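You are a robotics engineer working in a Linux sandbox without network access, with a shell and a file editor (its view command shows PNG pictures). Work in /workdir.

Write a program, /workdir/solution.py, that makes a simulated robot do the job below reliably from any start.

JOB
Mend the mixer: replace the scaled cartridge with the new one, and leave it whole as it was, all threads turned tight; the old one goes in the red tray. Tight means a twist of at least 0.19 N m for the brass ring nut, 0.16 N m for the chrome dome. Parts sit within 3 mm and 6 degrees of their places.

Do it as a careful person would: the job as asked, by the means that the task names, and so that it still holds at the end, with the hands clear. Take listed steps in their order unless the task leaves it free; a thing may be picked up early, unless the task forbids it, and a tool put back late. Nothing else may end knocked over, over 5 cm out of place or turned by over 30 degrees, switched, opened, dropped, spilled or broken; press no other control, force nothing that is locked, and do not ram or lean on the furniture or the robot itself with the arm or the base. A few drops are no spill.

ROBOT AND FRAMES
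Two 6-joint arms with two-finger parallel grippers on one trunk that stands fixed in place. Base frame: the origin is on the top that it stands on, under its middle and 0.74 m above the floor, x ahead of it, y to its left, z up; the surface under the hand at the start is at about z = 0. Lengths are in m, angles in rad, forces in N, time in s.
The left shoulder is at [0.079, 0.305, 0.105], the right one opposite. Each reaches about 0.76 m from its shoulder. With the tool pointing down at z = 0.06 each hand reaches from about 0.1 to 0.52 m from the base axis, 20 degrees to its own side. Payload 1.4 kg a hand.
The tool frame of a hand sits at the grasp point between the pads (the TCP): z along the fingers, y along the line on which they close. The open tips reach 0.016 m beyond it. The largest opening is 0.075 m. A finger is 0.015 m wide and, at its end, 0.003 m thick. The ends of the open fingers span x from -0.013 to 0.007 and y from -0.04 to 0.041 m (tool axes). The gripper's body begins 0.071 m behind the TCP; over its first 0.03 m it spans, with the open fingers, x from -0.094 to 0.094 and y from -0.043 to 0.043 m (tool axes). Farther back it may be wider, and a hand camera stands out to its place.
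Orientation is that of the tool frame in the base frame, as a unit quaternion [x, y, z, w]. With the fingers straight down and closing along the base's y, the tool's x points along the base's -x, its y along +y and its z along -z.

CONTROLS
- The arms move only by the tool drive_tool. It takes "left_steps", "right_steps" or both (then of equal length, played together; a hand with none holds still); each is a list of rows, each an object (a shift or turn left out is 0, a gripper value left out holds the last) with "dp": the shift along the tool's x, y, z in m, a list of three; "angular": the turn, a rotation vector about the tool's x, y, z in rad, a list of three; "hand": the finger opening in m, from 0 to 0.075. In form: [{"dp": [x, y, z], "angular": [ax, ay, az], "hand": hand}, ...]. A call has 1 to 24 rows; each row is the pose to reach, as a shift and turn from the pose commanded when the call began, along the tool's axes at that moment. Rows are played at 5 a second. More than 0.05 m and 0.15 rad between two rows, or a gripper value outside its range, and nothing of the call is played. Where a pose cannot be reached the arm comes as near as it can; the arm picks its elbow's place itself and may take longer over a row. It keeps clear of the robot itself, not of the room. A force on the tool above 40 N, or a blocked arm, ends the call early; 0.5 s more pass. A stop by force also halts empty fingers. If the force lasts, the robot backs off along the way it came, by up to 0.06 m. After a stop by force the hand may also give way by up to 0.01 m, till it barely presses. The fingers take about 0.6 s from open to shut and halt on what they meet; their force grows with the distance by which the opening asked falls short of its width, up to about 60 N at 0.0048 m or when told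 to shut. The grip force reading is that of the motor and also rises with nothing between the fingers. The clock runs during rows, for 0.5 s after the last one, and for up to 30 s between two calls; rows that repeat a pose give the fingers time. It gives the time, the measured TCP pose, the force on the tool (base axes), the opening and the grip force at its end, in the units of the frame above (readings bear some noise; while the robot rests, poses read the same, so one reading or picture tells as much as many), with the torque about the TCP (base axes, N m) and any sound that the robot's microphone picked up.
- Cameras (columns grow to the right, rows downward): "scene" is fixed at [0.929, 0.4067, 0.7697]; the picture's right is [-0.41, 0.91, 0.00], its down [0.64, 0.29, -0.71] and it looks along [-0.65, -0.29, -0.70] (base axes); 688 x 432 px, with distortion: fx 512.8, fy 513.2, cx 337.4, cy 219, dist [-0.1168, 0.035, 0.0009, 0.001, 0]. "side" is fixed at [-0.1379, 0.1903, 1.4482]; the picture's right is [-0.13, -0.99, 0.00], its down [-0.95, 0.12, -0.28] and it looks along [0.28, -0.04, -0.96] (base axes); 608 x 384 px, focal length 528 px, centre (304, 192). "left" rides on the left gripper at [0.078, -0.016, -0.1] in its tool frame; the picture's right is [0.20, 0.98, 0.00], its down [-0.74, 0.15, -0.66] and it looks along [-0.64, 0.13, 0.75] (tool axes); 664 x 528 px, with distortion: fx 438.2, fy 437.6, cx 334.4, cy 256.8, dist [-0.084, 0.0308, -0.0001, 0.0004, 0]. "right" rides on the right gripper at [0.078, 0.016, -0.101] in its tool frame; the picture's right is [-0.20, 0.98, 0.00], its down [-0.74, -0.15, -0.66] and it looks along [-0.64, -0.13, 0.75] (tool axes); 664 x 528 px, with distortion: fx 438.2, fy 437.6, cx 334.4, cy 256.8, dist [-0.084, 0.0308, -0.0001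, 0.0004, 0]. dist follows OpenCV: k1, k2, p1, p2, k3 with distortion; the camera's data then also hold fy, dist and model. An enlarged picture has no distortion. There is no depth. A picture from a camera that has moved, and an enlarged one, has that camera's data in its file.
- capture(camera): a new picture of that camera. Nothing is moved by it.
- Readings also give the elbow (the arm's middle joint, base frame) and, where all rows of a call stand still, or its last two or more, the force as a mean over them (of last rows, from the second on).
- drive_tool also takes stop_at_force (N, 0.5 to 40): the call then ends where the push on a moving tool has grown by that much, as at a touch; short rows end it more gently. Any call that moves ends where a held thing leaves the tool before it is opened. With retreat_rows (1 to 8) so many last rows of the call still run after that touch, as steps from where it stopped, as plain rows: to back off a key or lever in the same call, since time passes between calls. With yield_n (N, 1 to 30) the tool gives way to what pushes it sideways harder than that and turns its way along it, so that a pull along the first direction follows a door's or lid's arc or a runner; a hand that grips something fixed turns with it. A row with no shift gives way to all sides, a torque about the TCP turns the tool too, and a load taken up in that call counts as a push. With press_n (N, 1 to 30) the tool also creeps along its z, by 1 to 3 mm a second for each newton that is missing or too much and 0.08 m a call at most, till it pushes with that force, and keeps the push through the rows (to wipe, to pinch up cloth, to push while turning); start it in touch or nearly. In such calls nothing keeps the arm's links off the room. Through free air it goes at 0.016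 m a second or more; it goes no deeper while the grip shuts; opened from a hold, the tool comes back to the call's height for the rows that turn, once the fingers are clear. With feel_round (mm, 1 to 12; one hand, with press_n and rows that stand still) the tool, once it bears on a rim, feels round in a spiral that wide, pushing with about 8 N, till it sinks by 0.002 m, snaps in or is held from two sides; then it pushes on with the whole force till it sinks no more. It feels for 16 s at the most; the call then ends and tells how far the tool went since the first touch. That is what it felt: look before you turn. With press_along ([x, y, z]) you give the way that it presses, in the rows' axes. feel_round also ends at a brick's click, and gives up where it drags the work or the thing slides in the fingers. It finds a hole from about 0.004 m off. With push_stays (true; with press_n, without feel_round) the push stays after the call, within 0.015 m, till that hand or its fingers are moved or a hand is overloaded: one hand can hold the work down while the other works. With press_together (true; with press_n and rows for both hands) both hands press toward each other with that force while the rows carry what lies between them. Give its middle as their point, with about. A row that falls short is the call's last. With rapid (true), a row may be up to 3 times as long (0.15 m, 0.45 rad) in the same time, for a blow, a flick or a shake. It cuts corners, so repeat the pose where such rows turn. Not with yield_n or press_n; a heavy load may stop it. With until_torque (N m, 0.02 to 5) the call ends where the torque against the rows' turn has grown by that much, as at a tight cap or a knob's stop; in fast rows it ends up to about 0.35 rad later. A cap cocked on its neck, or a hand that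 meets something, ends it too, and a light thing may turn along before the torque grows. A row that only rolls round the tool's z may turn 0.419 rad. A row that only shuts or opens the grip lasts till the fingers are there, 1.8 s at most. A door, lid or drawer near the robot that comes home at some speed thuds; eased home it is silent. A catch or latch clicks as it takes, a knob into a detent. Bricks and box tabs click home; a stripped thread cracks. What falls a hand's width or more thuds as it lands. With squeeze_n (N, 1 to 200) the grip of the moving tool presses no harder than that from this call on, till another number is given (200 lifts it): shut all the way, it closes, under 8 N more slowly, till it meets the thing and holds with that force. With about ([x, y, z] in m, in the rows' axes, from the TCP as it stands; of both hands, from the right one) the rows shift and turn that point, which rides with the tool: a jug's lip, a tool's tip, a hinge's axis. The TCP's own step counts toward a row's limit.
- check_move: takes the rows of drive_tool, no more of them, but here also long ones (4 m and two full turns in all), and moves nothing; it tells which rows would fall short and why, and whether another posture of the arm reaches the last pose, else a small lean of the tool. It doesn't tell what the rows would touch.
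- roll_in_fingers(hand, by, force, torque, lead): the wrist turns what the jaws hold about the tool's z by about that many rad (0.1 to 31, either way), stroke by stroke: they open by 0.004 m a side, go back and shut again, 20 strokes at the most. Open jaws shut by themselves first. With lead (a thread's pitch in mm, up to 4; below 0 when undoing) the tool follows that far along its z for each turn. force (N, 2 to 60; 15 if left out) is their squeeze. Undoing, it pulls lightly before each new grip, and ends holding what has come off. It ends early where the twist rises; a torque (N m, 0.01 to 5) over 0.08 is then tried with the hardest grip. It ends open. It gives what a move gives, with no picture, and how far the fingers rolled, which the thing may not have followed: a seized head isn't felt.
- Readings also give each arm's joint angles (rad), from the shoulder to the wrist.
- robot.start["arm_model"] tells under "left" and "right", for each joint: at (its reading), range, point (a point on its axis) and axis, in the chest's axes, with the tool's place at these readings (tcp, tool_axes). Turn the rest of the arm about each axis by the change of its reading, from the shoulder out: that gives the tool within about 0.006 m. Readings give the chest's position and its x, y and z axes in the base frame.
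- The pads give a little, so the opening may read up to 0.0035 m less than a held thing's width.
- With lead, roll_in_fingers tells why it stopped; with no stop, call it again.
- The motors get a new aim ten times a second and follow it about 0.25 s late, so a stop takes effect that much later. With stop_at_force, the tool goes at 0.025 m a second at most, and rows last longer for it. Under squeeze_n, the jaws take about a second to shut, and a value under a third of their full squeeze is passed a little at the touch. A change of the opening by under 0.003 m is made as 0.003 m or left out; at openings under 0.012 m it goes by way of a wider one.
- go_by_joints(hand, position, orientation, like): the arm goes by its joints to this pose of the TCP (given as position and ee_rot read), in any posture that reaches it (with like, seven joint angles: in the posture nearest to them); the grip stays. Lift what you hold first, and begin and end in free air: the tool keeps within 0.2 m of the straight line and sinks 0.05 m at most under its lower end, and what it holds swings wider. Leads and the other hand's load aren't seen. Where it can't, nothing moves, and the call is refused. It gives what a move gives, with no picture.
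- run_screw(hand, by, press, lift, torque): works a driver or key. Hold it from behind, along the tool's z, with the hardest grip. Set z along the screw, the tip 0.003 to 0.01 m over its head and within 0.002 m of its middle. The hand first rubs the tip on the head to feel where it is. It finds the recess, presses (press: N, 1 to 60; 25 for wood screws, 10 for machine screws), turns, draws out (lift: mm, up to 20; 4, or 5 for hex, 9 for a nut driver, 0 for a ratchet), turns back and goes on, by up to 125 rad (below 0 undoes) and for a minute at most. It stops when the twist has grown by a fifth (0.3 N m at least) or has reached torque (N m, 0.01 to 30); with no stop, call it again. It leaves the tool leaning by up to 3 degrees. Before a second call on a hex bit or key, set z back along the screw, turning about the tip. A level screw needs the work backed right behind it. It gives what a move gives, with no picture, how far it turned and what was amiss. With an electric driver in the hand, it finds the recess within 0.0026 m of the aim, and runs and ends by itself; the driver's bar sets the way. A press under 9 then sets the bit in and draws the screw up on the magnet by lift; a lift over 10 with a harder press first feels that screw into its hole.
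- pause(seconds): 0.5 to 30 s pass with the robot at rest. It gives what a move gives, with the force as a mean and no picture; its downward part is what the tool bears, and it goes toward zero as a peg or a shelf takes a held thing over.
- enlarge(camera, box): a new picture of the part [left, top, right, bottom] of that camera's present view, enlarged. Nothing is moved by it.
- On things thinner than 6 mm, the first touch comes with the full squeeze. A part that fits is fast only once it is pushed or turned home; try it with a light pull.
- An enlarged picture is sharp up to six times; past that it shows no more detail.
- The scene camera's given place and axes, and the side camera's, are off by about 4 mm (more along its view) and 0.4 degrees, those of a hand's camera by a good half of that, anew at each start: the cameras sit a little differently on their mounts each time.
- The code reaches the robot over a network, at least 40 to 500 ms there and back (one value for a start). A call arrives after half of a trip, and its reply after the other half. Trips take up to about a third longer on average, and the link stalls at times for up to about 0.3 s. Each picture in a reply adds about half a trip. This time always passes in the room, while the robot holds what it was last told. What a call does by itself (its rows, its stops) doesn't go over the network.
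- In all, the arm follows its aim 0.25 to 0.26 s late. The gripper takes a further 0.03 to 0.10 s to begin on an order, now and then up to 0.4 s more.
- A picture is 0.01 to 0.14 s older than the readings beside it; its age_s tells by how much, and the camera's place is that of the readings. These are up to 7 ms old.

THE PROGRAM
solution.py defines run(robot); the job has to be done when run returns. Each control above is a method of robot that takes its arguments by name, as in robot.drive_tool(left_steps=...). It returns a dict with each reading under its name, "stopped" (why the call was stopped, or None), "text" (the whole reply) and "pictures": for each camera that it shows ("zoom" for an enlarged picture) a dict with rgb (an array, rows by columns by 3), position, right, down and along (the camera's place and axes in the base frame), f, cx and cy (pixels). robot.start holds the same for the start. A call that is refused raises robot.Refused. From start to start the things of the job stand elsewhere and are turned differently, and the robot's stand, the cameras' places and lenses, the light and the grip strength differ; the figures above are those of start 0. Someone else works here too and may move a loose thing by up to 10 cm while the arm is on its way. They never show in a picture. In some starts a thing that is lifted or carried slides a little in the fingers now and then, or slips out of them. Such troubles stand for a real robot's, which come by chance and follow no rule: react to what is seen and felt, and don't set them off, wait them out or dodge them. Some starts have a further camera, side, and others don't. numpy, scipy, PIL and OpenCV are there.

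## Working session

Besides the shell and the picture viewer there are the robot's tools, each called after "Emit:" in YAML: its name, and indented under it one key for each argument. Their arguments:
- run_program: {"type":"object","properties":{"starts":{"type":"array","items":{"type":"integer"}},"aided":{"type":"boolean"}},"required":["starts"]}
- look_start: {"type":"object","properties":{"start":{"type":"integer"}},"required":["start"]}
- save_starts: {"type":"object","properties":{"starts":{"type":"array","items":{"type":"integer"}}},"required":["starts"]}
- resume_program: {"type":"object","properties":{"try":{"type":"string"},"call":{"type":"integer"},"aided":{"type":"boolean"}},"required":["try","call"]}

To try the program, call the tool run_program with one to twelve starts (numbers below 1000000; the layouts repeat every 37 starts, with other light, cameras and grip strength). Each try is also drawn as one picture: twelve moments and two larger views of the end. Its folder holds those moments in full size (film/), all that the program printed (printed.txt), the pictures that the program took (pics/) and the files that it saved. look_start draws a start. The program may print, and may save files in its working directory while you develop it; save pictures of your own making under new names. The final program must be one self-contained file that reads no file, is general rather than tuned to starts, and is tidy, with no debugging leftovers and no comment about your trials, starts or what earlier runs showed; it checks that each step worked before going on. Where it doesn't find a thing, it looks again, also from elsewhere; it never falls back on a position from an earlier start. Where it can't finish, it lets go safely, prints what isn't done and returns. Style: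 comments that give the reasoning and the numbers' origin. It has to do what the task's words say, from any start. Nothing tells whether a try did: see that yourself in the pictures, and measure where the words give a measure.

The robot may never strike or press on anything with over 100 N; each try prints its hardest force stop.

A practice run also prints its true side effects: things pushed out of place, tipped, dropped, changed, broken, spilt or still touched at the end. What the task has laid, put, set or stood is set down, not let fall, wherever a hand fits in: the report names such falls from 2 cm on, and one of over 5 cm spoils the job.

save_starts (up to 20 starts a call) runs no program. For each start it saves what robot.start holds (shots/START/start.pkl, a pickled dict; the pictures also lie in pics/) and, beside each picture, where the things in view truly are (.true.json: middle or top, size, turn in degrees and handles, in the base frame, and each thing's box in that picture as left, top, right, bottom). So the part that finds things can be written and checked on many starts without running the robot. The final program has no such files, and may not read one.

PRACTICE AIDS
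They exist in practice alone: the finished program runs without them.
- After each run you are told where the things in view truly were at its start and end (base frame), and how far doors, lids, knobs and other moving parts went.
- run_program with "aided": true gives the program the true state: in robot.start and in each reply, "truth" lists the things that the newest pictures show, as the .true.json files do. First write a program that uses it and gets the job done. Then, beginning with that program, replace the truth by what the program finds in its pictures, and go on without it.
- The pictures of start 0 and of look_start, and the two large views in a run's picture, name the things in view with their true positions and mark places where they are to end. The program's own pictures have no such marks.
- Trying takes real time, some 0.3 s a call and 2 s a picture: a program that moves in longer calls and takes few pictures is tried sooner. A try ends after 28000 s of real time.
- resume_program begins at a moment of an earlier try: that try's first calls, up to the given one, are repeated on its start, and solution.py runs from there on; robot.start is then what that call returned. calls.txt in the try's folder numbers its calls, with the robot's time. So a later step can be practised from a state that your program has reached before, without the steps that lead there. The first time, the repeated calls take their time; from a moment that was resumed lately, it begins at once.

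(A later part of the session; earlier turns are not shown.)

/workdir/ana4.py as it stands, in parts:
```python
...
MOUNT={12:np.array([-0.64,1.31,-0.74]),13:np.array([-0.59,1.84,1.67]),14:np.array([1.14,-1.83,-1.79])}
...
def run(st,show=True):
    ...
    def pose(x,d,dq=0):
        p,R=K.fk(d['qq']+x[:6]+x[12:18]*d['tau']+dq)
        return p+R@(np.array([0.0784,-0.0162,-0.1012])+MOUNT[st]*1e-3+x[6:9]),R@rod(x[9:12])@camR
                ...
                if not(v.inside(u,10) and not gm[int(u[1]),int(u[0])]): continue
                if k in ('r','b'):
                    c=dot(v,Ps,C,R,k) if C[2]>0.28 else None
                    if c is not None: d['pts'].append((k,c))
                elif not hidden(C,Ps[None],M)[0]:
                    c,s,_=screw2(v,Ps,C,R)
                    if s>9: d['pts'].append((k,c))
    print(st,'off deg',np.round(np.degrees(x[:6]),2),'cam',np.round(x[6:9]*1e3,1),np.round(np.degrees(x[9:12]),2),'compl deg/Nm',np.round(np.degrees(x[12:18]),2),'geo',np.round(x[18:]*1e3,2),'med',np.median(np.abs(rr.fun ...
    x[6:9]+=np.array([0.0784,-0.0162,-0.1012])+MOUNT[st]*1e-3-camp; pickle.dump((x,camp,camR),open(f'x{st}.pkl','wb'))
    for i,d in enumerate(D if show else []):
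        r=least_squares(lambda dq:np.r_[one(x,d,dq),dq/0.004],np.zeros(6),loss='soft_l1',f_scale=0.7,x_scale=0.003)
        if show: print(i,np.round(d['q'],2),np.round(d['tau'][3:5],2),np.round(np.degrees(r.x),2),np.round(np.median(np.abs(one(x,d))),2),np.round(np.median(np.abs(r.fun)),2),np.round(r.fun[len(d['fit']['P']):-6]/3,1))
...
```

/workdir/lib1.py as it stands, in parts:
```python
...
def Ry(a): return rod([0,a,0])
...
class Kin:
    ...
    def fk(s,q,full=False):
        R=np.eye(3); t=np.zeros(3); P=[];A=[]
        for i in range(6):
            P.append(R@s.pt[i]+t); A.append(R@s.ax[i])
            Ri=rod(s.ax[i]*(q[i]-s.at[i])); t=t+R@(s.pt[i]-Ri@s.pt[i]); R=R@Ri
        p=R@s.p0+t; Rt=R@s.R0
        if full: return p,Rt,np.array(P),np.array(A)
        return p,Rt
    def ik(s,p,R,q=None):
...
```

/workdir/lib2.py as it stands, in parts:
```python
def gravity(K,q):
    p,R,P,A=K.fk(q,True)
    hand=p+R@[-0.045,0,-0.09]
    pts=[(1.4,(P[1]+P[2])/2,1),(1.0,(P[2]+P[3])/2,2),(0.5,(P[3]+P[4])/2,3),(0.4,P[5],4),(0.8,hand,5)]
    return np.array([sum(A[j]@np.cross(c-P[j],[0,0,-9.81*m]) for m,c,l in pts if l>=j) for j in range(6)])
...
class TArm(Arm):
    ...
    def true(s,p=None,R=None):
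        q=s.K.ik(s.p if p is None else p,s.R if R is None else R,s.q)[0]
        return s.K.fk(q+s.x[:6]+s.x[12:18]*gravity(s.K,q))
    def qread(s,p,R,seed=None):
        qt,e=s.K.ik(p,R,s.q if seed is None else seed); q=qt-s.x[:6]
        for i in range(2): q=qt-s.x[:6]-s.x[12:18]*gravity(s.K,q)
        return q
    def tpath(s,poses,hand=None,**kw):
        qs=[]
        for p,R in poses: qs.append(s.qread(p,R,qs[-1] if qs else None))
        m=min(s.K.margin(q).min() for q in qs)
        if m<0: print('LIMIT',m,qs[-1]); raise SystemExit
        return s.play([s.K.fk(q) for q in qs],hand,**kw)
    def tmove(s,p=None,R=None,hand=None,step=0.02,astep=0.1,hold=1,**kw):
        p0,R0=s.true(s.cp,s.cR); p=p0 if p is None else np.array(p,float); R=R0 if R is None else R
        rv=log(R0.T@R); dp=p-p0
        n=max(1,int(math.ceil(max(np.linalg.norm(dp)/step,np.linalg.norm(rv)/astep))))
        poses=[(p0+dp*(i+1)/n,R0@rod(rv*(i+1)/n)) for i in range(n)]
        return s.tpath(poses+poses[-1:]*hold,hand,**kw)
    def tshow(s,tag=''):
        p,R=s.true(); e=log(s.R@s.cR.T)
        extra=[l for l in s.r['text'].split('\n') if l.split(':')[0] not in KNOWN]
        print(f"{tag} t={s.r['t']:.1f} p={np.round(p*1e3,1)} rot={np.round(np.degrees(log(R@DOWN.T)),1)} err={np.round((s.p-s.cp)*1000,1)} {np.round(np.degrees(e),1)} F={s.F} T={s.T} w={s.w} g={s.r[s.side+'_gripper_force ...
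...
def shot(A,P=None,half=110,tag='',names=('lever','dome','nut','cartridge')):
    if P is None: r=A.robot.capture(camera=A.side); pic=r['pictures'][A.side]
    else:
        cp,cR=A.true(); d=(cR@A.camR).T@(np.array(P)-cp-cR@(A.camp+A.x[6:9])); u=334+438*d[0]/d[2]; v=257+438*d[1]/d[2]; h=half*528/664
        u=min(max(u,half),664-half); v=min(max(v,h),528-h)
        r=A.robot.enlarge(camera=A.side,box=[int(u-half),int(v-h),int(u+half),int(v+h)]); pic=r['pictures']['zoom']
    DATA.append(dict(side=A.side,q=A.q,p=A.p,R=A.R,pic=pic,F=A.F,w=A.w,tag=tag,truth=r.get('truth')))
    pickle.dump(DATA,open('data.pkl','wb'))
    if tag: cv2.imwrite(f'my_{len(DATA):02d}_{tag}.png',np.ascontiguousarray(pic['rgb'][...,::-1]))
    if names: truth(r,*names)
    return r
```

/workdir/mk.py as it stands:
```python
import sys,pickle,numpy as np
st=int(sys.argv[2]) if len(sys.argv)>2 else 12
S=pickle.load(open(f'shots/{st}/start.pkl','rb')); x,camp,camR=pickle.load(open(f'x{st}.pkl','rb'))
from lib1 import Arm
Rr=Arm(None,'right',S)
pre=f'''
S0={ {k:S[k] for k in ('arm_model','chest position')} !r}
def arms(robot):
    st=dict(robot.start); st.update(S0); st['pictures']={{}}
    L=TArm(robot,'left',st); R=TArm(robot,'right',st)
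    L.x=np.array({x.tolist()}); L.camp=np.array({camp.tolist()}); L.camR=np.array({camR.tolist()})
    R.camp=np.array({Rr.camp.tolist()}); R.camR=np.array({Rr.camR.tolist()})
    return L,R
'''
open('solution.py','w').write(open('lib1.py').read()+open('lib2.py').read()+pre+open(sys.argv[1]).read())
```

```bash
cd /workdir; python3 - <<'E'
s=open('ana4.py').read()
s=s.replace("x[6:9]+=np.array([0.0784,-0.0162,-0.1012])+MOUNT[st]*1e-3-camp; pickle.dump((x,camp,camR)","pickle.dump((x,np.array([0.0784,-0.0162,-0.1012])+MOUNT[st]*1e-3,camR)")
open('ana4.py','w').write(s)
s=open('lib2.py').read()
s=s.replace("        return s.K.fk(q+s.x[:6]+s.x[12:18]*gravity(s.K,q))","        p,R=s.K.fk(q+s.x[:6]+s.x[12:18]*gravity(s.K,q)); return p+R@s.x[6:9],R")
s=s.replace("qt,e=s.K.ik(p,R,s.q if","qt,e=s.K.ik(p-R@s.x[6:9],R,s.q if").replace("(A.camp+A.x[6:9])","A.camp")
s+='''
def stroke(L,M,a0,a1,z0,z1,da=0.14,**kw):
    n=int(math.ceil(abs(a1-a0)/da))
    return L.tpath([(M+[0,0,z0+(z1-z0)*(i+1)/n],pose(a0+(a1-a0)*(i+1)/n)) for i in range(n)],**kw)
'''
open('lib2.py','w').write(s)
E
python3 ana4.py 12 | grep off
cat > e7.py <<'E'
M=np.array([0.335,0.195,0])
def run(robot):
    L,R=arms(robot); L.tshow()
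    p,Rt=L.true()
    L.tmove(M+[0,0,0.165],step=0.005); L.tshow(); shot(L,tag='dome',names=['dome']); shot(L,M+[0,0,0.15],110,tag='dome',names=[])
    L.tmove(M+[0,0,0.18],Ry(-0.1)@pose(1.3)); L.tmove([0.26,0.1,0.17],pose(0.6)); L.tmove([0.26,0.1,0.04],pose(0.6)); shot(L,names=['dome'])
    for z in (0.032,0.030,0.028,0.026):
        L.tmove([0.26,0.1,z],step=0.003,hold=2); L.tshow('set'); shot(L,names=['dome'])
    L.tmove([0.26,0.1,0.028]); L.tmove(hand=0.06,hold=3); L.tmove([0.26,0.1,0.06]); shot(L,tag='up',names=['dome']); shot(L,[0.26,0.1,0.02],110,tag='up',names=[])
    L.tmove([0.26,0.1,0.17]); L.tmove(M+[0,0,0.18],pose(0,0.1)); shot(L,M+[0,0,0.13],100,tag='nut',names=[])
    a0,a1=-1.9,1.3
    z=0.137
    stroke(L,M,0,a0,0.165,0.165);shot(L,M+[0,0,0.13],100,tag='nut',names=[]); L.tmove(M+[0,0,z],pose(a0),step=0.005)
    for k in range(9):
        L.tmove(hand=0.0,hold=3,squeeze_n=30); L.tshow('grip')
        stroke(L,M,a0,a1,z,z+0.001); L.tshow('turn'); shot(L,names=['nut','scaled'])
        L.tmove(M+[0,0,z+0.006],step=0.002,hold=2); L.tshow('pull')
        if L.true()[0][2]>z+0.004: shot(L,tag='nut',names=['scaled','nut']); break
        z+=0.0007
        L.tmove(M+[0,0,z]); L.tmove(hand=0.05,hold=2); stroke(L,M,a1,a0,z,z,da=0.4,rapid=True); L.tmove(hold=1)
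E
python3 mk.py e7.py
```

```text
12 off deg [-0.78  0.73 -2.52  2.03 -0.55  1.85] cam [-0.9 -0.   3.7] [0.03 0.24 0.05] compl deg/Nm [ 0.   -0.02  0.14  0.41  0.73  0.  ] geo [ 0.74  1.16 -0.16  4.58 -0.    0.    0.    0.24 -0.83  3.78 -0.11] med 0.4425985630436678
```

Emit:
resume_program:
  try: "010_start12"
  call: 79
  aided: true

```text
start 12: the program crashed; ended at 164 s after 24 calls; force stops 2, the hardest at 44 N; side effects: none; picture: runs/011_start12/film.png
truly, at the start (base frame, m): new cartridge middle [0.228, 0.402, 0.047], turned -3.0 degrees; chrome dome middle [0.335, 0.195, 0.126], turned -180.0 degrees; tap lever middle [0.299, 0.195, 0.152], turned -180.0 degrees; scrap top [0.36, 0.345, 0.014], turned -90.0 degrees; red tray middle [0.36, 0.345, 0.023], turned -90.0 degrees; basin mixer middle [0.317, 0.195, 0.064], turned -180.0 degrees; tap board middle [0.32, 0.12, 0.005], turned -90.0 degrees; basin mixer leaflet middle [0.574, -0.143, 0.133], turned -87.0 degrees; yellow t-shirt middle [0.49, 0.532, 0.022], its own corners (two of the hem, then the upper outer ends) [[0.513, 0.481, 0.003], [0.484, 0.536, 0.002], [0.552, 0.564, 0.001], [0.375, 0.488, 0.002]], the middle of its top edge [0.455, 0.577, 0.002], 22% lying open
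truly, at the end (base frame, m): new cartridge middle [0.228, 0.402, 0.047], turned -3.0 degrees; brass ring nut middle [0.335, 0.195, 0.121], turned 180.0 degrees; chrome dome middle [0.256, 0.105, 0.018], turned -77.0 degrees; tap lever middle [0.31, 0.052, 0.026], turned 179.0 degrees; scaled cartridge middle [0.335, 0.194, 0.113], turned 180.0 degrees; scrap top [0.36, 0.345, 0.014], turned -90.0 degrees; basin mixer middle [0.317, 0.195, 0.064], turned 180.0 degrees; tap board middle [0.32, 0.12, 0.005], turned -90.0 degrees; red tray middle [0.36, 0.345, 0.023], turned -90.0 degrees; basin mixer leaflet middle [0.574, -0.143, 0.133], turned -87.0 degrees; yellow t-shirt middle [0.49, 0.532, 0.022], its own corners (two of the hem, then the upper outer ends) [[0.513, 0.481, 0.003], [0.484, 0.536, 0.002], [0.552, 0.564, 0.001], [0.375, 0.488, 0.002]], the middle of its top edge [0.455, 0.577, 0.002], 22% lying open
ose is now the measured one
    truth chrome dome [0.26, 0.105, 0.052] yaw -78.0 tilt 3 z [0.042, 0.062] [0.046, 0.046, 0.016] {}
set t=150.4 p=[256.3 101.7  29.7] rot=[ 1.7 -2.7 34.6] err=[-3.7  1.8 -0.4] [0.3 0.9 0.1] F=[ 1.6  0.3 -0.2] T=[ 0.04 -0.01 -0.01] w=0.0459 g=27.1 left_mean force: [1.36, -0.7, 0.76] right_mean force: [0.05, 0.25, -0.11] stops so far: 2, the hardest at 44 N
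    truth chrome dome [0.255, 0.106, 0.021] yaw -78.0 tilt 3 z [0.011, 0.031] [0.046, 0.046, 0.016] {}
set t=152.0 p=[256.9 101.1  28.2] rot=[ 1.6 -2.8 34.6] err=[-3.1  1.1  0.2] [0.2 0.8 0.1] F=[ 0.3 -0.1  2.3] T=[ 0.03 -0.05 -0.01] w=0.0459 g=26.8 left_mean force: [0.31, -0.09, 2.49] right_mean force: [-0.06, -0.19, 0.18] stops so far: 2, the hardest at 44 N
    truth chrome dome [0.255, 0.105, 0.02] yaw -78.0 tilt 3 z [0.01, 0.03] [0.046, 0.046, 0.016] {}
set t=153.7 p=[256.6 101.1  27.7] rot=[ 1.5 -2.8 34.5] err=[-3.4  1.1  1.7] [0.1 0.7 0. ] F=[ 0.7 -0.1  7.8] T=[ 0.01 -0.08 -0.01] w=0.0459 g=27.1 left_mean force: [2.25, -0.53, 8.56] right_mean force: [0.37, 0.27, -0.36] stops so far: 2, the hardest at 44 N
    truth chrome dome [0.255, 0.105, 0.019] yaw -78.0 tilt 3 z [0.01, 0.029] [0.046, 0.046, 0.016] {}
    truth chrome dome [0.256, 0.105, 0.018] yaw -77.0 tilt 0 z [0.01, 0.026] [0.046, 0.046, 0.016] {}
Traceback (most recent call last):
  File "solution.py", line 167, in run
    stroke(L,M,0,a0,0.165,0.165);shot(L,M+[0,0,0.13],100,tag='nut',names=[]); L.tmove(M+[0,0,z],pose(a0),step=0.005)
    ~~~~~~^^^^^^^^^^^^^^^^^^^^^^
  File "solution.py", line 146, in stroke
    return L.tpath([(M+[0,0,z0+(z1-z0)*(i+1)/n],pose(a0+(a1-a0)*(i+1)/n)) for i in range(n)],**kw)
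           ~~~~~~~^^^^^^^^^^^^^^^^^^^^^^^^^^^^^^^^^^^^^^^^^^^^^^^^^^^^^^^^^^^^^^^^^^^^^^^^^^^^^^^^
  File "solution.py", line 115, in tpath
    return s.play([s.K.fk(q) for q in qs],hand,**kw)
           ~~~~~~^^^^^^^^^^^^^^^^^^^^^^^^^^^^^^^^^^^
  File "solution.py", line 57, in play
    r=s.robot.drive_tool(**{s.side+'_steps':rows},**kw); s.take(r)
Refused: row 1 steps farther than a row can; nothing moved
```

```bash
cd /workdir; ls; cat lib1.py; cat lib2.py; cat mk.py; cat e7.py
```

```text
ana1.py
ana2.py
ana3.py
ana4.py
cal12.pkl
cal13.pkl
cal14.pkl
e1.py
e2.py
e3.py
e4.py
e5.py
e6.py
e7.py
fing.py
fing2.py
kin.py
lib0.py
lib1.py
lib2.py
m.png
mk.py
mont.py
pics
runs
shots
solution.py
start0
t.py
tab.py
vis.py
x12.pkl
x13.pkl
x14.pkl
import numpy as np, cv2, math, pickle
from scipy.spatial.transform import Rotation as Rot
np.set_printoptions(precision=4,suppress=True,linewidth=200)
DOWN=np.array([[-1.,0,0],[0,1,0],[0,0,-1]])
def rod(v): return cv2.Rodrigues(np.asarray(v,float))[0]
def log(R): return Rot.from_matrix(R).as_rotvec()
def Rz(a): return rod([0,0,a])
def Ry(a): return rod([0,a,0])
def Rx(a): return rod([a,0,0])
def unit(v): v=np.asarray(v,float); return v/np.linalg.norm(v)
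class Kin:
    def __init__(s,start,side):
        m=start['arm_model'][side]; idx=[0,1,3,4,5,6]; s.idx=idx
        c=np.array(start['chest position'])
        s.at=np.array(m['at'])[idx]; s.rng=np.array(m['range'])[idx]
        s.pt=np.array(m['point'])[idx]+c; s.ax=np.array(m['axis'])[idx]; s.ax/=np.linalg.norm(s.ax,axis=1)[:,None]
        s.p0=np.array(m['tcp'])+c; s.R0=Rot.from_matrix(np.array(m['tool_axes']).T).as_matrix()
    def fk(s,q,full=False):
        R=np.eye(3); t=np.zeros(3); P=[];A=[]
        for i in range(6):
            P.append(R@s.pt[i]+t); A.append(R@s.ax[i])
            Ri=rod(s.ax[i]*(q[i]-s.at[i])); t=t+R@(s.pt[i]-Ri@s.pt[i]); R=R@Ri
        p=R@s.p0+t; Rt=R@s.R0
        if full: return p,Rt,np.array(P),np.array(A)
        return p,Rt
    def ik(s,p,R,q=None):
        q=s.at.copy() if q is None else q.copy()
        for it in range(40):
            pp,RR,P,A=s.fk(q,True)
            e=np.r_[p-pp,log(R@RR.T)]
            if np.abs(e).max()<1e-6: break
            J=np.r_[np.cross(A,pp-P).T,A.T]
            dq=np.linalg.solve(J.T@J+1e-6*np.eye(6),J.T@e)
            q+=dq*min(1,0.4/np.abs(dq).max())
        return q,np.abs(e).max()
    def margin(s,q): return np.minimum(q-s.rng[:,0],s.rng[:,1]-q)
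class Arm:
    def __init__(s,robot,side,start=None):
        s.robot=robot; s.side=side; start=start or robot.start; s.take(start); s.K=Kin(start,side) if 'arm_model' in start else Kin(pickle.loads(START),side)
        s.cp=s.p.copy(); s.cR=s.R.copy()
        if side in start['pictures']:
            pic=start['pictures'][side]
            s.camp=s.R.T@(np.array(pic['position'])-s.p); s.camR=Rot.from_matrix(s.R.T@np.array([pic['right'],pic['down'],pic['along']]).T).as_matrix()
    def take(s,r):
        s.r=r
        s.p=np.array(r[s.side+'_position']); s.R=Rot.from_quat(r[s.side+'_ee_rot']).as_matrix()
        s.w=r[s.side+'_width']; s.F=np.array(r[s.side+'_ft_force']); s.T=np.array(r[s.side+'_wrist_torque']); s.q=np.array(r[s.side+'_joint angles'])[[0,1,3,4,5,6]]
    def show(s,tag=''):
        e=log(s.R@s.cR.T)
        print(f"{tag} t={s.r['t']:.1f} p={np.round(s.p,4)} err={np.round((s.p-s.cp)*1000,1)} rerr={np.round(np.degrees(e),1)} F={s.F} T={s.T} w={s.w} g={s.r[s.side+'_gripper_force']} q={np.round(s.q,2)} stop={s.r.get('stopped')}", [k+':'+str(v) for k,v in s.r.items() if 'reach' in k or 'sound' in k or 'heard' in k])
    def play(s,poses,hand=None,**kw):
        for k in range(0,len(poses),24):
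            ch=poses[k:k+24]
            rows=[dict(dp=(s.cR.T@(p-s.cp)).tolist(),angular=log(s.cR.T@R).tolist()) for p,R in ch]
            if hand is not None:
                for r in rows: r['hand']=hand
            r=s.robot.drive_tool(**{s.side+'_steps':rows},**kw); s.take(r)
            s.cp,s.cR=ch[-1][0].copy(),ch[-1][1].copy()
            if r['stopped']:
                s.cp,s.cR=s.p.copy(),s.R.copy()
                return r
        return r
    def move(s,p=None,R=None,hand=None,step=0.03,astep=0.12,hold=0,**kw):
        p=s.cp if p is None else np.array(p,float); R=s.cR if R is None else R
        rv=log(s.cR.T@R); dp=p-s.cp
        n=max(1,int(math.ceil(max(np.linalg.norm(dp)/step,np.linalg.norm(rv)/astep))))
        poses=[(s.cp+dp*(i+1)/n,s.cR@rod(rv*(i+1)/n)) for i in range(n)]
        return s.play(poses+poses[-1:]*hold,hand,**kw)
    def joints(s,q,hand=None,hold=1,**kw):
        q0,_=s.K.ik(s.cp,s.cR,s.q)
        n=1
        floor=min(s.cp[2],s.K.fk(q)[0][2],0.23)-0.002
        for k in np.arange(0,1,0.1):
            path=lambda u:q0+(q-q0)*u-np.array([0,0,0,k,0,0])*np.sin(np.pi*u)
            if min(s.K.fk(path(u))[0][2] for u in np.linspace(0,1,21))>floor: break
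        while True:
            poses=[s.K.fk(path(i/n)) for i in range(n+1)]
            if all(np.linalg.norm(a[0]-b[0])<0.04 and np.linalg.norm(log(a[1].T@b[1]))<0.13 for a,b in zip(poses,poses[1:])): break
            n+=1
        return s.play(poses[1:]+poses[-1:]*hold,hand,**kw)
    def view(s,c,t,spin=None):
        """joint angles that put the camera at c looking at t"""
        c=np.array(c,float); z=unit(np.array(t)-c); x=unit(np.cross(z,[1,0.01,0.02])); Rc=np.c_[x,np.cross(z,x),z]
        best=[]
        for a in np.radians(np.arange(0,360,10)):
            R=Rc@Rz(a)@s.camR.T; p=c-R@s.camp
            q,e=s.K.ik(p,R)
            m=s.K.margin(q).min()
            if e<1e-4 and m>0.03: best.append((min(m,0.3),np.degrees(a),q,p,R))
        return best
def gravity(K,q):
    p,R,P,A=K.fk(q,True)
    hand=p+R@[-0.045,0,-0.09]
    pts=[(1.4,(P[1]+P[2])/2,1),(1.0,(P[2]+P[3])/2,2),(0.5,(P[3]+P[4])/2,3),(0.4,P[5],4),(0.8,hand,5)]
    return np.array([sum(A[j]@np.cross(c-P[j],[0,0,-9.81*m]) for m,c,l in pts if l>=j) for j in range(6)])
def proj(p,P):
    d=np.array(P)-p['position']
    z=d@p['along']; x=(d@p['right'])/z; y=(d@p['down'])/z
    k=p.get('dist',[0,0]); r2=x*x+y*y; s=1+k[0]*r2+k[1]*r2*r2
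    return p['cx']+p['f']*x*s, p['cy']+p['f']*y*s
class TArm(Arm):
    x=np.zeros(18)
    def true(s,p=None,R=None):
        q=s.K.ik(s.p if p is None else p,s.R if R is None else R,s.q)[0]
        p,R=s.K.fk(q+s.x[:6]+s.x[12:18]*gravity(s.K,q)); return p+R@s.x[6:9],R
    def qread(s,p,R,seed=None):
        qt,e=s.K.ik(p-R@s.x[6:9],R,s.q if seed is None else seed); q=qt-s.x[:6]
        for i in range(2): q=qt-s.x[:6]-s.x[12:18]*gravity(s.K,q)
        return q
    def tpath(s,poses,hand=None,**kw):
        qs=[]
        for p,R in poses: qs.append(s.qread(p,R,qs[-1] if qs else None))
        m=min(s.K.margin(q).min() for q in qs)
        if m<0: print('LIMIT',m,qs[-1]); raise SystemExit
        return s.play([s.K.fk(q) for q in qs],hand,**kw)
    def tmove(s,p=None,R=None,hand=None,step=0.02,astep=0.1,hold=1,**kw):
        p0,R0=s.true(s.cp,s.cR); p=p0 if p is None else np.array(p,float); R=R0 if R is None else R
        rv=log(R0.T@R); dp=p-p0
        n=max(1,int(math.ceil(max(np.linalg.norm(dp)/step,np.linalg.norm(rv)/astep))))
        poses=[(p0+dp*(i+1)/n,R0@rod(rv*(i+1)/n)) for i in range(n)]
        return s.tpath(poses+poses[-1:]*hold,hand,**kw)
    def tshow(s,tag=''):
        p,R=s.true(); e=log(s.R@s.cR.T)
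        extra=[l for l in s.r['text'].split('\n') if l.split(':')[0] not in KNOWN]
        print(f"{tag} t={s.r['t']:.1f} p={np.round(p*1e3,1)} rot={np.round(np.degrees(log(R@DOWN.T)),1)} err={np.round((s.p-s.cp)*1000,1)} {np.round(np.degrees(e),1)} F={s.F} T={s.T} w={s.w} g={s.r[s.side+'_gripper_force']}",*extra)
KNOWN=['t','chest position','chest axes','head pan, tilt','pictures','truth']+[a+b for a in ('left','right') for b in ('_position','_ee_rot','_ft_force','_wrist_torque','_width','_gripper_force','_joint angles','_elbow'," joints allow a turn about the tool's z of")]
def pose(yaw,lean=0): return Rz(yaw)@Ry(-lean)@DOWN
def truth(r,*names):
    for t in r.get('truth',[]):
        if any(n in t['name'] for n in names): print('    truth',t['name'],t['centre'],'yaw',t['yaw'],'tilt',t['tilt'],'z',t['foot_top_z'],t['size'],{k:v for k,v in t.items() if k not in ('name','centre','yaw','tilt','foot_top_z','size','box')})
DATA=[]
def shot(A,P=None,half=110,tag='',names=('lever','dome','nut','cartridge')):
    if P is None: r=A.robot.capture(camera=A.side); pic=r['pictures'][A.side]
    else:
        cp,cR=A.true(); d=(cR@A.camR).T@(np.array(P)-cp-cR@A.camp); u=334+438*d[0]/d[2]; v=257+438*d[1]/d[2]; h=half*528/664
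        u=min(max(u,half),664-half); v=min(max(v,h),528-h)
        r=A.robot.enlarge(camera=A.side,box=[int(u-half),int(v-h),int(u+half),int(v+h)]); pic=r['pictures']['zoom']
    DATA.append(dict(side=A.side,q=A.q,p=A.p,R=A.R,pic=pic,F=A.F,w=A.w,tag=tag,truth=r.get('truth')))
    pickle.dump(DATA,open('data.pkl','wb'))
    if tag: cv2.imwrite(f'my_{len(DATA):02d}_{tag}.png',np.ascontiguousarray(pic['rgb'][...,::-1]))
    if names: truth(r,*names)
    return r

def stroke(L,M,a0,a1,z0,z1,da=0.14,**kw):
    n=int(math.ceil(abs(a1-a0)/da))
    return L.tpath([(M+[0,0,z0+(z1-z0)*(i+1)/n],pose(a0+(a1-a0)*(i+1)/n)) for i in range(n)],**kw)
import sys,pickle,numpy as np
st=int(sys.argv[2]) if len(sys.argv)>2 else 12
S=pickle.load(open(f'shots/{st}/start.pkl','rb')); x,camp,camR=pickle.load(open(f'x{st}.pkl','rb'))
from lib1 import Arm
Rr=Arm(None,'right',S)
pre=f'''
S0={ {k:S[k] for k in ('arm_model','chest position')} !r}
def arms(robot):
    st=dict(robot.start); st.update(S0); st['pictures']={{}}
    L=TArm(robot,'left',st); R=TArm(robot,'right',st)
    L.x=np.array({x.tolist()}); L.camp=np.array({camp.tolist()}); L.camR=np.array({camR.tolist()})
    R.camp=np.array({Rr.camp.tolist()}); R.camR=np.array({Rr.camR.tolist()})
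    return L,R
'''
open('solution.py','w').write(open('lib1.py').read()+open('lib2.py').read()+pre+open(sys.argv[1]).read())
M=np.array([0.335,0.195,0])
def run(robot):
    L,R=arms(robot); L.tshow()
    p,Rt=L.true()
    L.tmove(M+[0,0,0.165],step=0.005); L.tshow(); shot(L,tag='dome',names=['dome']); shot(L,M+[0,0,0.15],110,tag='dome',names=[])
    L.tmove(M+[0,0,0.18],Ry(-0.1)@pose(1.3)); L.tmove([0.26,0.1,0.17],pose(0.6)); L.tmove([0.26,0.1,0.04],pose(0.6)); shot(L,names=['dome'])
    for z in (0.032,0.030,0.028,0.026):
        L.tmove([0.26,0.1,z],step=0.003,hold=2); L.tshow('set'); shot(L,names=['dome'])
    L.tmove([0.26,0.1,0.028]); L.tmove(hand=0.06,hold=3); L.tmove([0.26,0.1,0.06]); shot(L,tag='up',names=['dome']); shot(L,[0.26,0.1,0.02],110,tag='up',names=[])
    L.tmove([0.26,0.1,0.17]); L.tmove(M+[0,0,0.18],pose(0,0.1)); shot(L,M+[0,0,0.13],100,tag='nut',names=[])
    a0,a1=-1.9,1.3
    z=0.137
    stroke(L,M,0,a0,0.165,0.165);shot(L,M+[0,0,0.13],100,tag='nut',names=[]); L.tmove(M+[0,0,z],pose(a0),step=0.005)
    for k in range(9):
        L.tmove(hand=0.0,hold=3,squeeze_n=30); L.tshow('grip')
        stroke(L,M,a0,a1,z,z+0.001); L.tshow('turn'); shot(L,names=['nut','scaled'])
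        L.tmove(M+[0,0,z+0.006],step=0.002,hold=2); L.tshow('pull')
        if L.true()[0][2]>z+0.004: shot(L,tag='nut',names=['scaled','nut']); break
        z+=0.0007
        L.tmove(M+[0,0,z]); L.tmove(hand=0.05,hold=2); stroke(L,M,a1,a0,z,z,da=0.4,rapid=True); L.tmove(hold=1)
```

```bash
cd /workdir; ls runs runs/011_start12; cat runs/011_start12/printed.txt | cut -c1-260; cat runs/011_start12/calls.txt | tail -40 | cut -c1-200
```

```text
runs:
002_start1
004_start12
005_start12
006_start12
006_start13
006_start14
007_start12
008_start12
009_start12
010_start12
011_start12

runs/011_start12:
calls.txt
data.pkl
film
film.png
my_01_dome.png
my_02_dome.png
my_08_up.png
my_09_up.png
my_10_nut.png
pics
printed.txt
solution.py
 t=134.6 p=[334.7 196.4 142.2] rot=[-0.1  0.2 74.1] err=[0. 0. 0.] [0. 0. 0.] F=[-0.5 -0.4 -2.2] T=[ 0.02  0.01 -0.01] w=0.0459 g=26.5 taken
 t=136.7 p=[334.5 195.8 164.7] rot=[-0.1  0.2 74.1] err=[-0.5  0.8 -0.3] [ 0. -0.  0.] F=[-2.2  0.3 -2.2] T=[ 0.    0.01 -0.03] w=0.0459 g=27.0
    truth chrome dome [0.335, 0.195, 0.156] yaw -39.0 tilt 1 z [0.148, 0.165] [0.046, 0.046, 0.016] {}
    truth chrome dome [0.259, 0.102, 0.058] yaw -78.0 tilt 0 z [0.049, 0.066] [0.046, 0.046, 0.016] {}
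set t=146.7 p=[263.  102.4  61.1] rot=[ 1.1 -3.5 34.5] err=[0. 0. 0.] [0. 0. 0.] F=[-3.5  0.6  4.4] T=[ 0.63 -0.47 -0.03] w=0.0459 g=27.2 stops so far: 2, the hardest at 44 N stopped in row 9 (left hand): the force on the tool passed its limit at 44 N (the rea
    truth chrome dome [0.26, 0.105, 0.052] yaw -78.0 tilt 3 z [0.042, 0.062] [0.046, 0.046, 0.016] {}
set t=150.4 p=[256.3 101.7  29.7] rot=[ 1.7 -2.7 34.6] err=[-3.7  1.8 -0.4] [0.3 0.9 0.1] F=[ 1.6  0.3 -0.2] T=[ 0.04 -0.01 -0.01] w=0.0459 g=27.1 left_mean force: [1.36, -0.7, 0.76] right_mean force: [0.05, 0.25, -0.11] stops so far: 2, the hardest at 44 N
    truth chrome dome [0.255, 0.106, 0.021] yaw -78.0 tilt 3 z [0.011, 0.031] [0.046, 0.046, 0.016] {}
set t=152.0 p=[256.9 101.1  28.2] rot=[ 1.6 -2.8 34.6] err=[-3.1  1.1  0.2] [0.2 0.8 0.1] F=[ 0.3 -0.1  2.3] T=[ 0.03 -0.05 -0.01] w=0.0459 g=26.8 left_mean force: [0.31, -0.09, 2.49] right_mean force: [-0.06, -0.19, 0.18] stops so far: 2, the hardest at 44 N
    truth chrome dome [0.255, 0.105, 0.02] yaw -78.0 tilt 3 z [0.01, 0.03] [0.046, 0.046, 0.016] {}
set t=153.7 p=[256.6 101.1  27.7] rot=[ 1.5 -2.8 34.5] err=[-3.4  1.1  1.7] [0.1 0.7 0. ] F=[ 0.7 -0.1  7.8] T=[ 0.01 -0.08 -0.01] w=0.0459 g=27.1 left_mean force: [2.25, -0.53, 8.56] right_mean force: [0.37, 0.27, -0.36] stops so far: 2, the hardest at 44 N
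    truth chrome dome [0.255, 0.105, 0.019] yaw -78.0 tilt 3 z [0.01, 0.029] [0.046, 0.046, 0.016] {}
    truth chrome dome [0.256, 0.105, 0.018] yaw -77.0 tilt 0 z [0.01, 0.026] [0.046, 0.046, 0.016] {}
Traceback (most recent call last):
  File "solution.py", line 167, in run
    stroke(L,M,0,a0,0.165,0.165);shot(L,M+[0,0,0.13],100,tag='nut',names=[]); L.tmove(M+[0,0,z],pose(a0),step=0.005)
    ~~~~~~^^^^^^^^^^^^^^^^^^^^^^
  File "solution.py", line 146, in stroke
    return L.tpath([(M+[0,0,z0+(z1-z0)*(i+1)/n],pose(a0+(a1-a0)*(i+1)/n)) for i in range(n)],**kw)
           ~~~~~~~^^^^^^^^^^^^^^^^^^^^^^^^^^^^^^^^^^^^^^^^^^^^^^^^^^^^^^^^^^^^^^^^^^^^^^^^^^^^^^^^
  File "solution.py", line 115, in tpath
    return s.play([s.K.fk(q) for q in qs],hand,**kw)
           ~~~~~~^^^^^^^^^^^^^^^^^^^^^^^^^^^^^^^^^^^
  File "solution.py", line 57, in play
    r=s.robot.drive_tool(**{s.side+'_steps':rows},**kw); s.take(r)
Refused: row 1 steps farther than a row can; nothing moved
63 103.6 s drive_tool
64 105.9 s drive_tool
65 108.3 s drive_tool
66 109.4 s drive_tool
67 111.5 s drive_tool
68 116.9 s drive_tool
69 117.1 s capture
70 118.9 s drive_tool
71 120.0 s drive_tool
72 121.6 s drive_tool
73 123.9 s drive_tool
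74 125.0 s drive_tool
75 126.9 s drive_tool
76 132.4 s drive_tool
77 132.6 s capture
78 134.4 s drive_tool
79 134.6 s capture
80 136.7 s drive_tool
81 136.9 s capture
82 137.3 s enlarge
83 138.8 s drive_tool
84 141.3 s drive_tool
85 143.5 s drive_tool
86 143.7 s capture
87 146.7 s drive_tool
88 146.9 s capture
89 150.4 s drive_tool
90 150.6 s capture
91 152.0 s drive_tool
92 152.2 s capture
93 153.7 s drive_tool
94 153.9 s capture
95 155.2 s drive_tool
96 156.9 s drive_tool
97 158.2 s drive_tool
98 158.4 s capture
99 158.8 s enlarge
100 161.0 s drive_tool
101 163.3 s drive_tool
102 163.6 s enlarge
```

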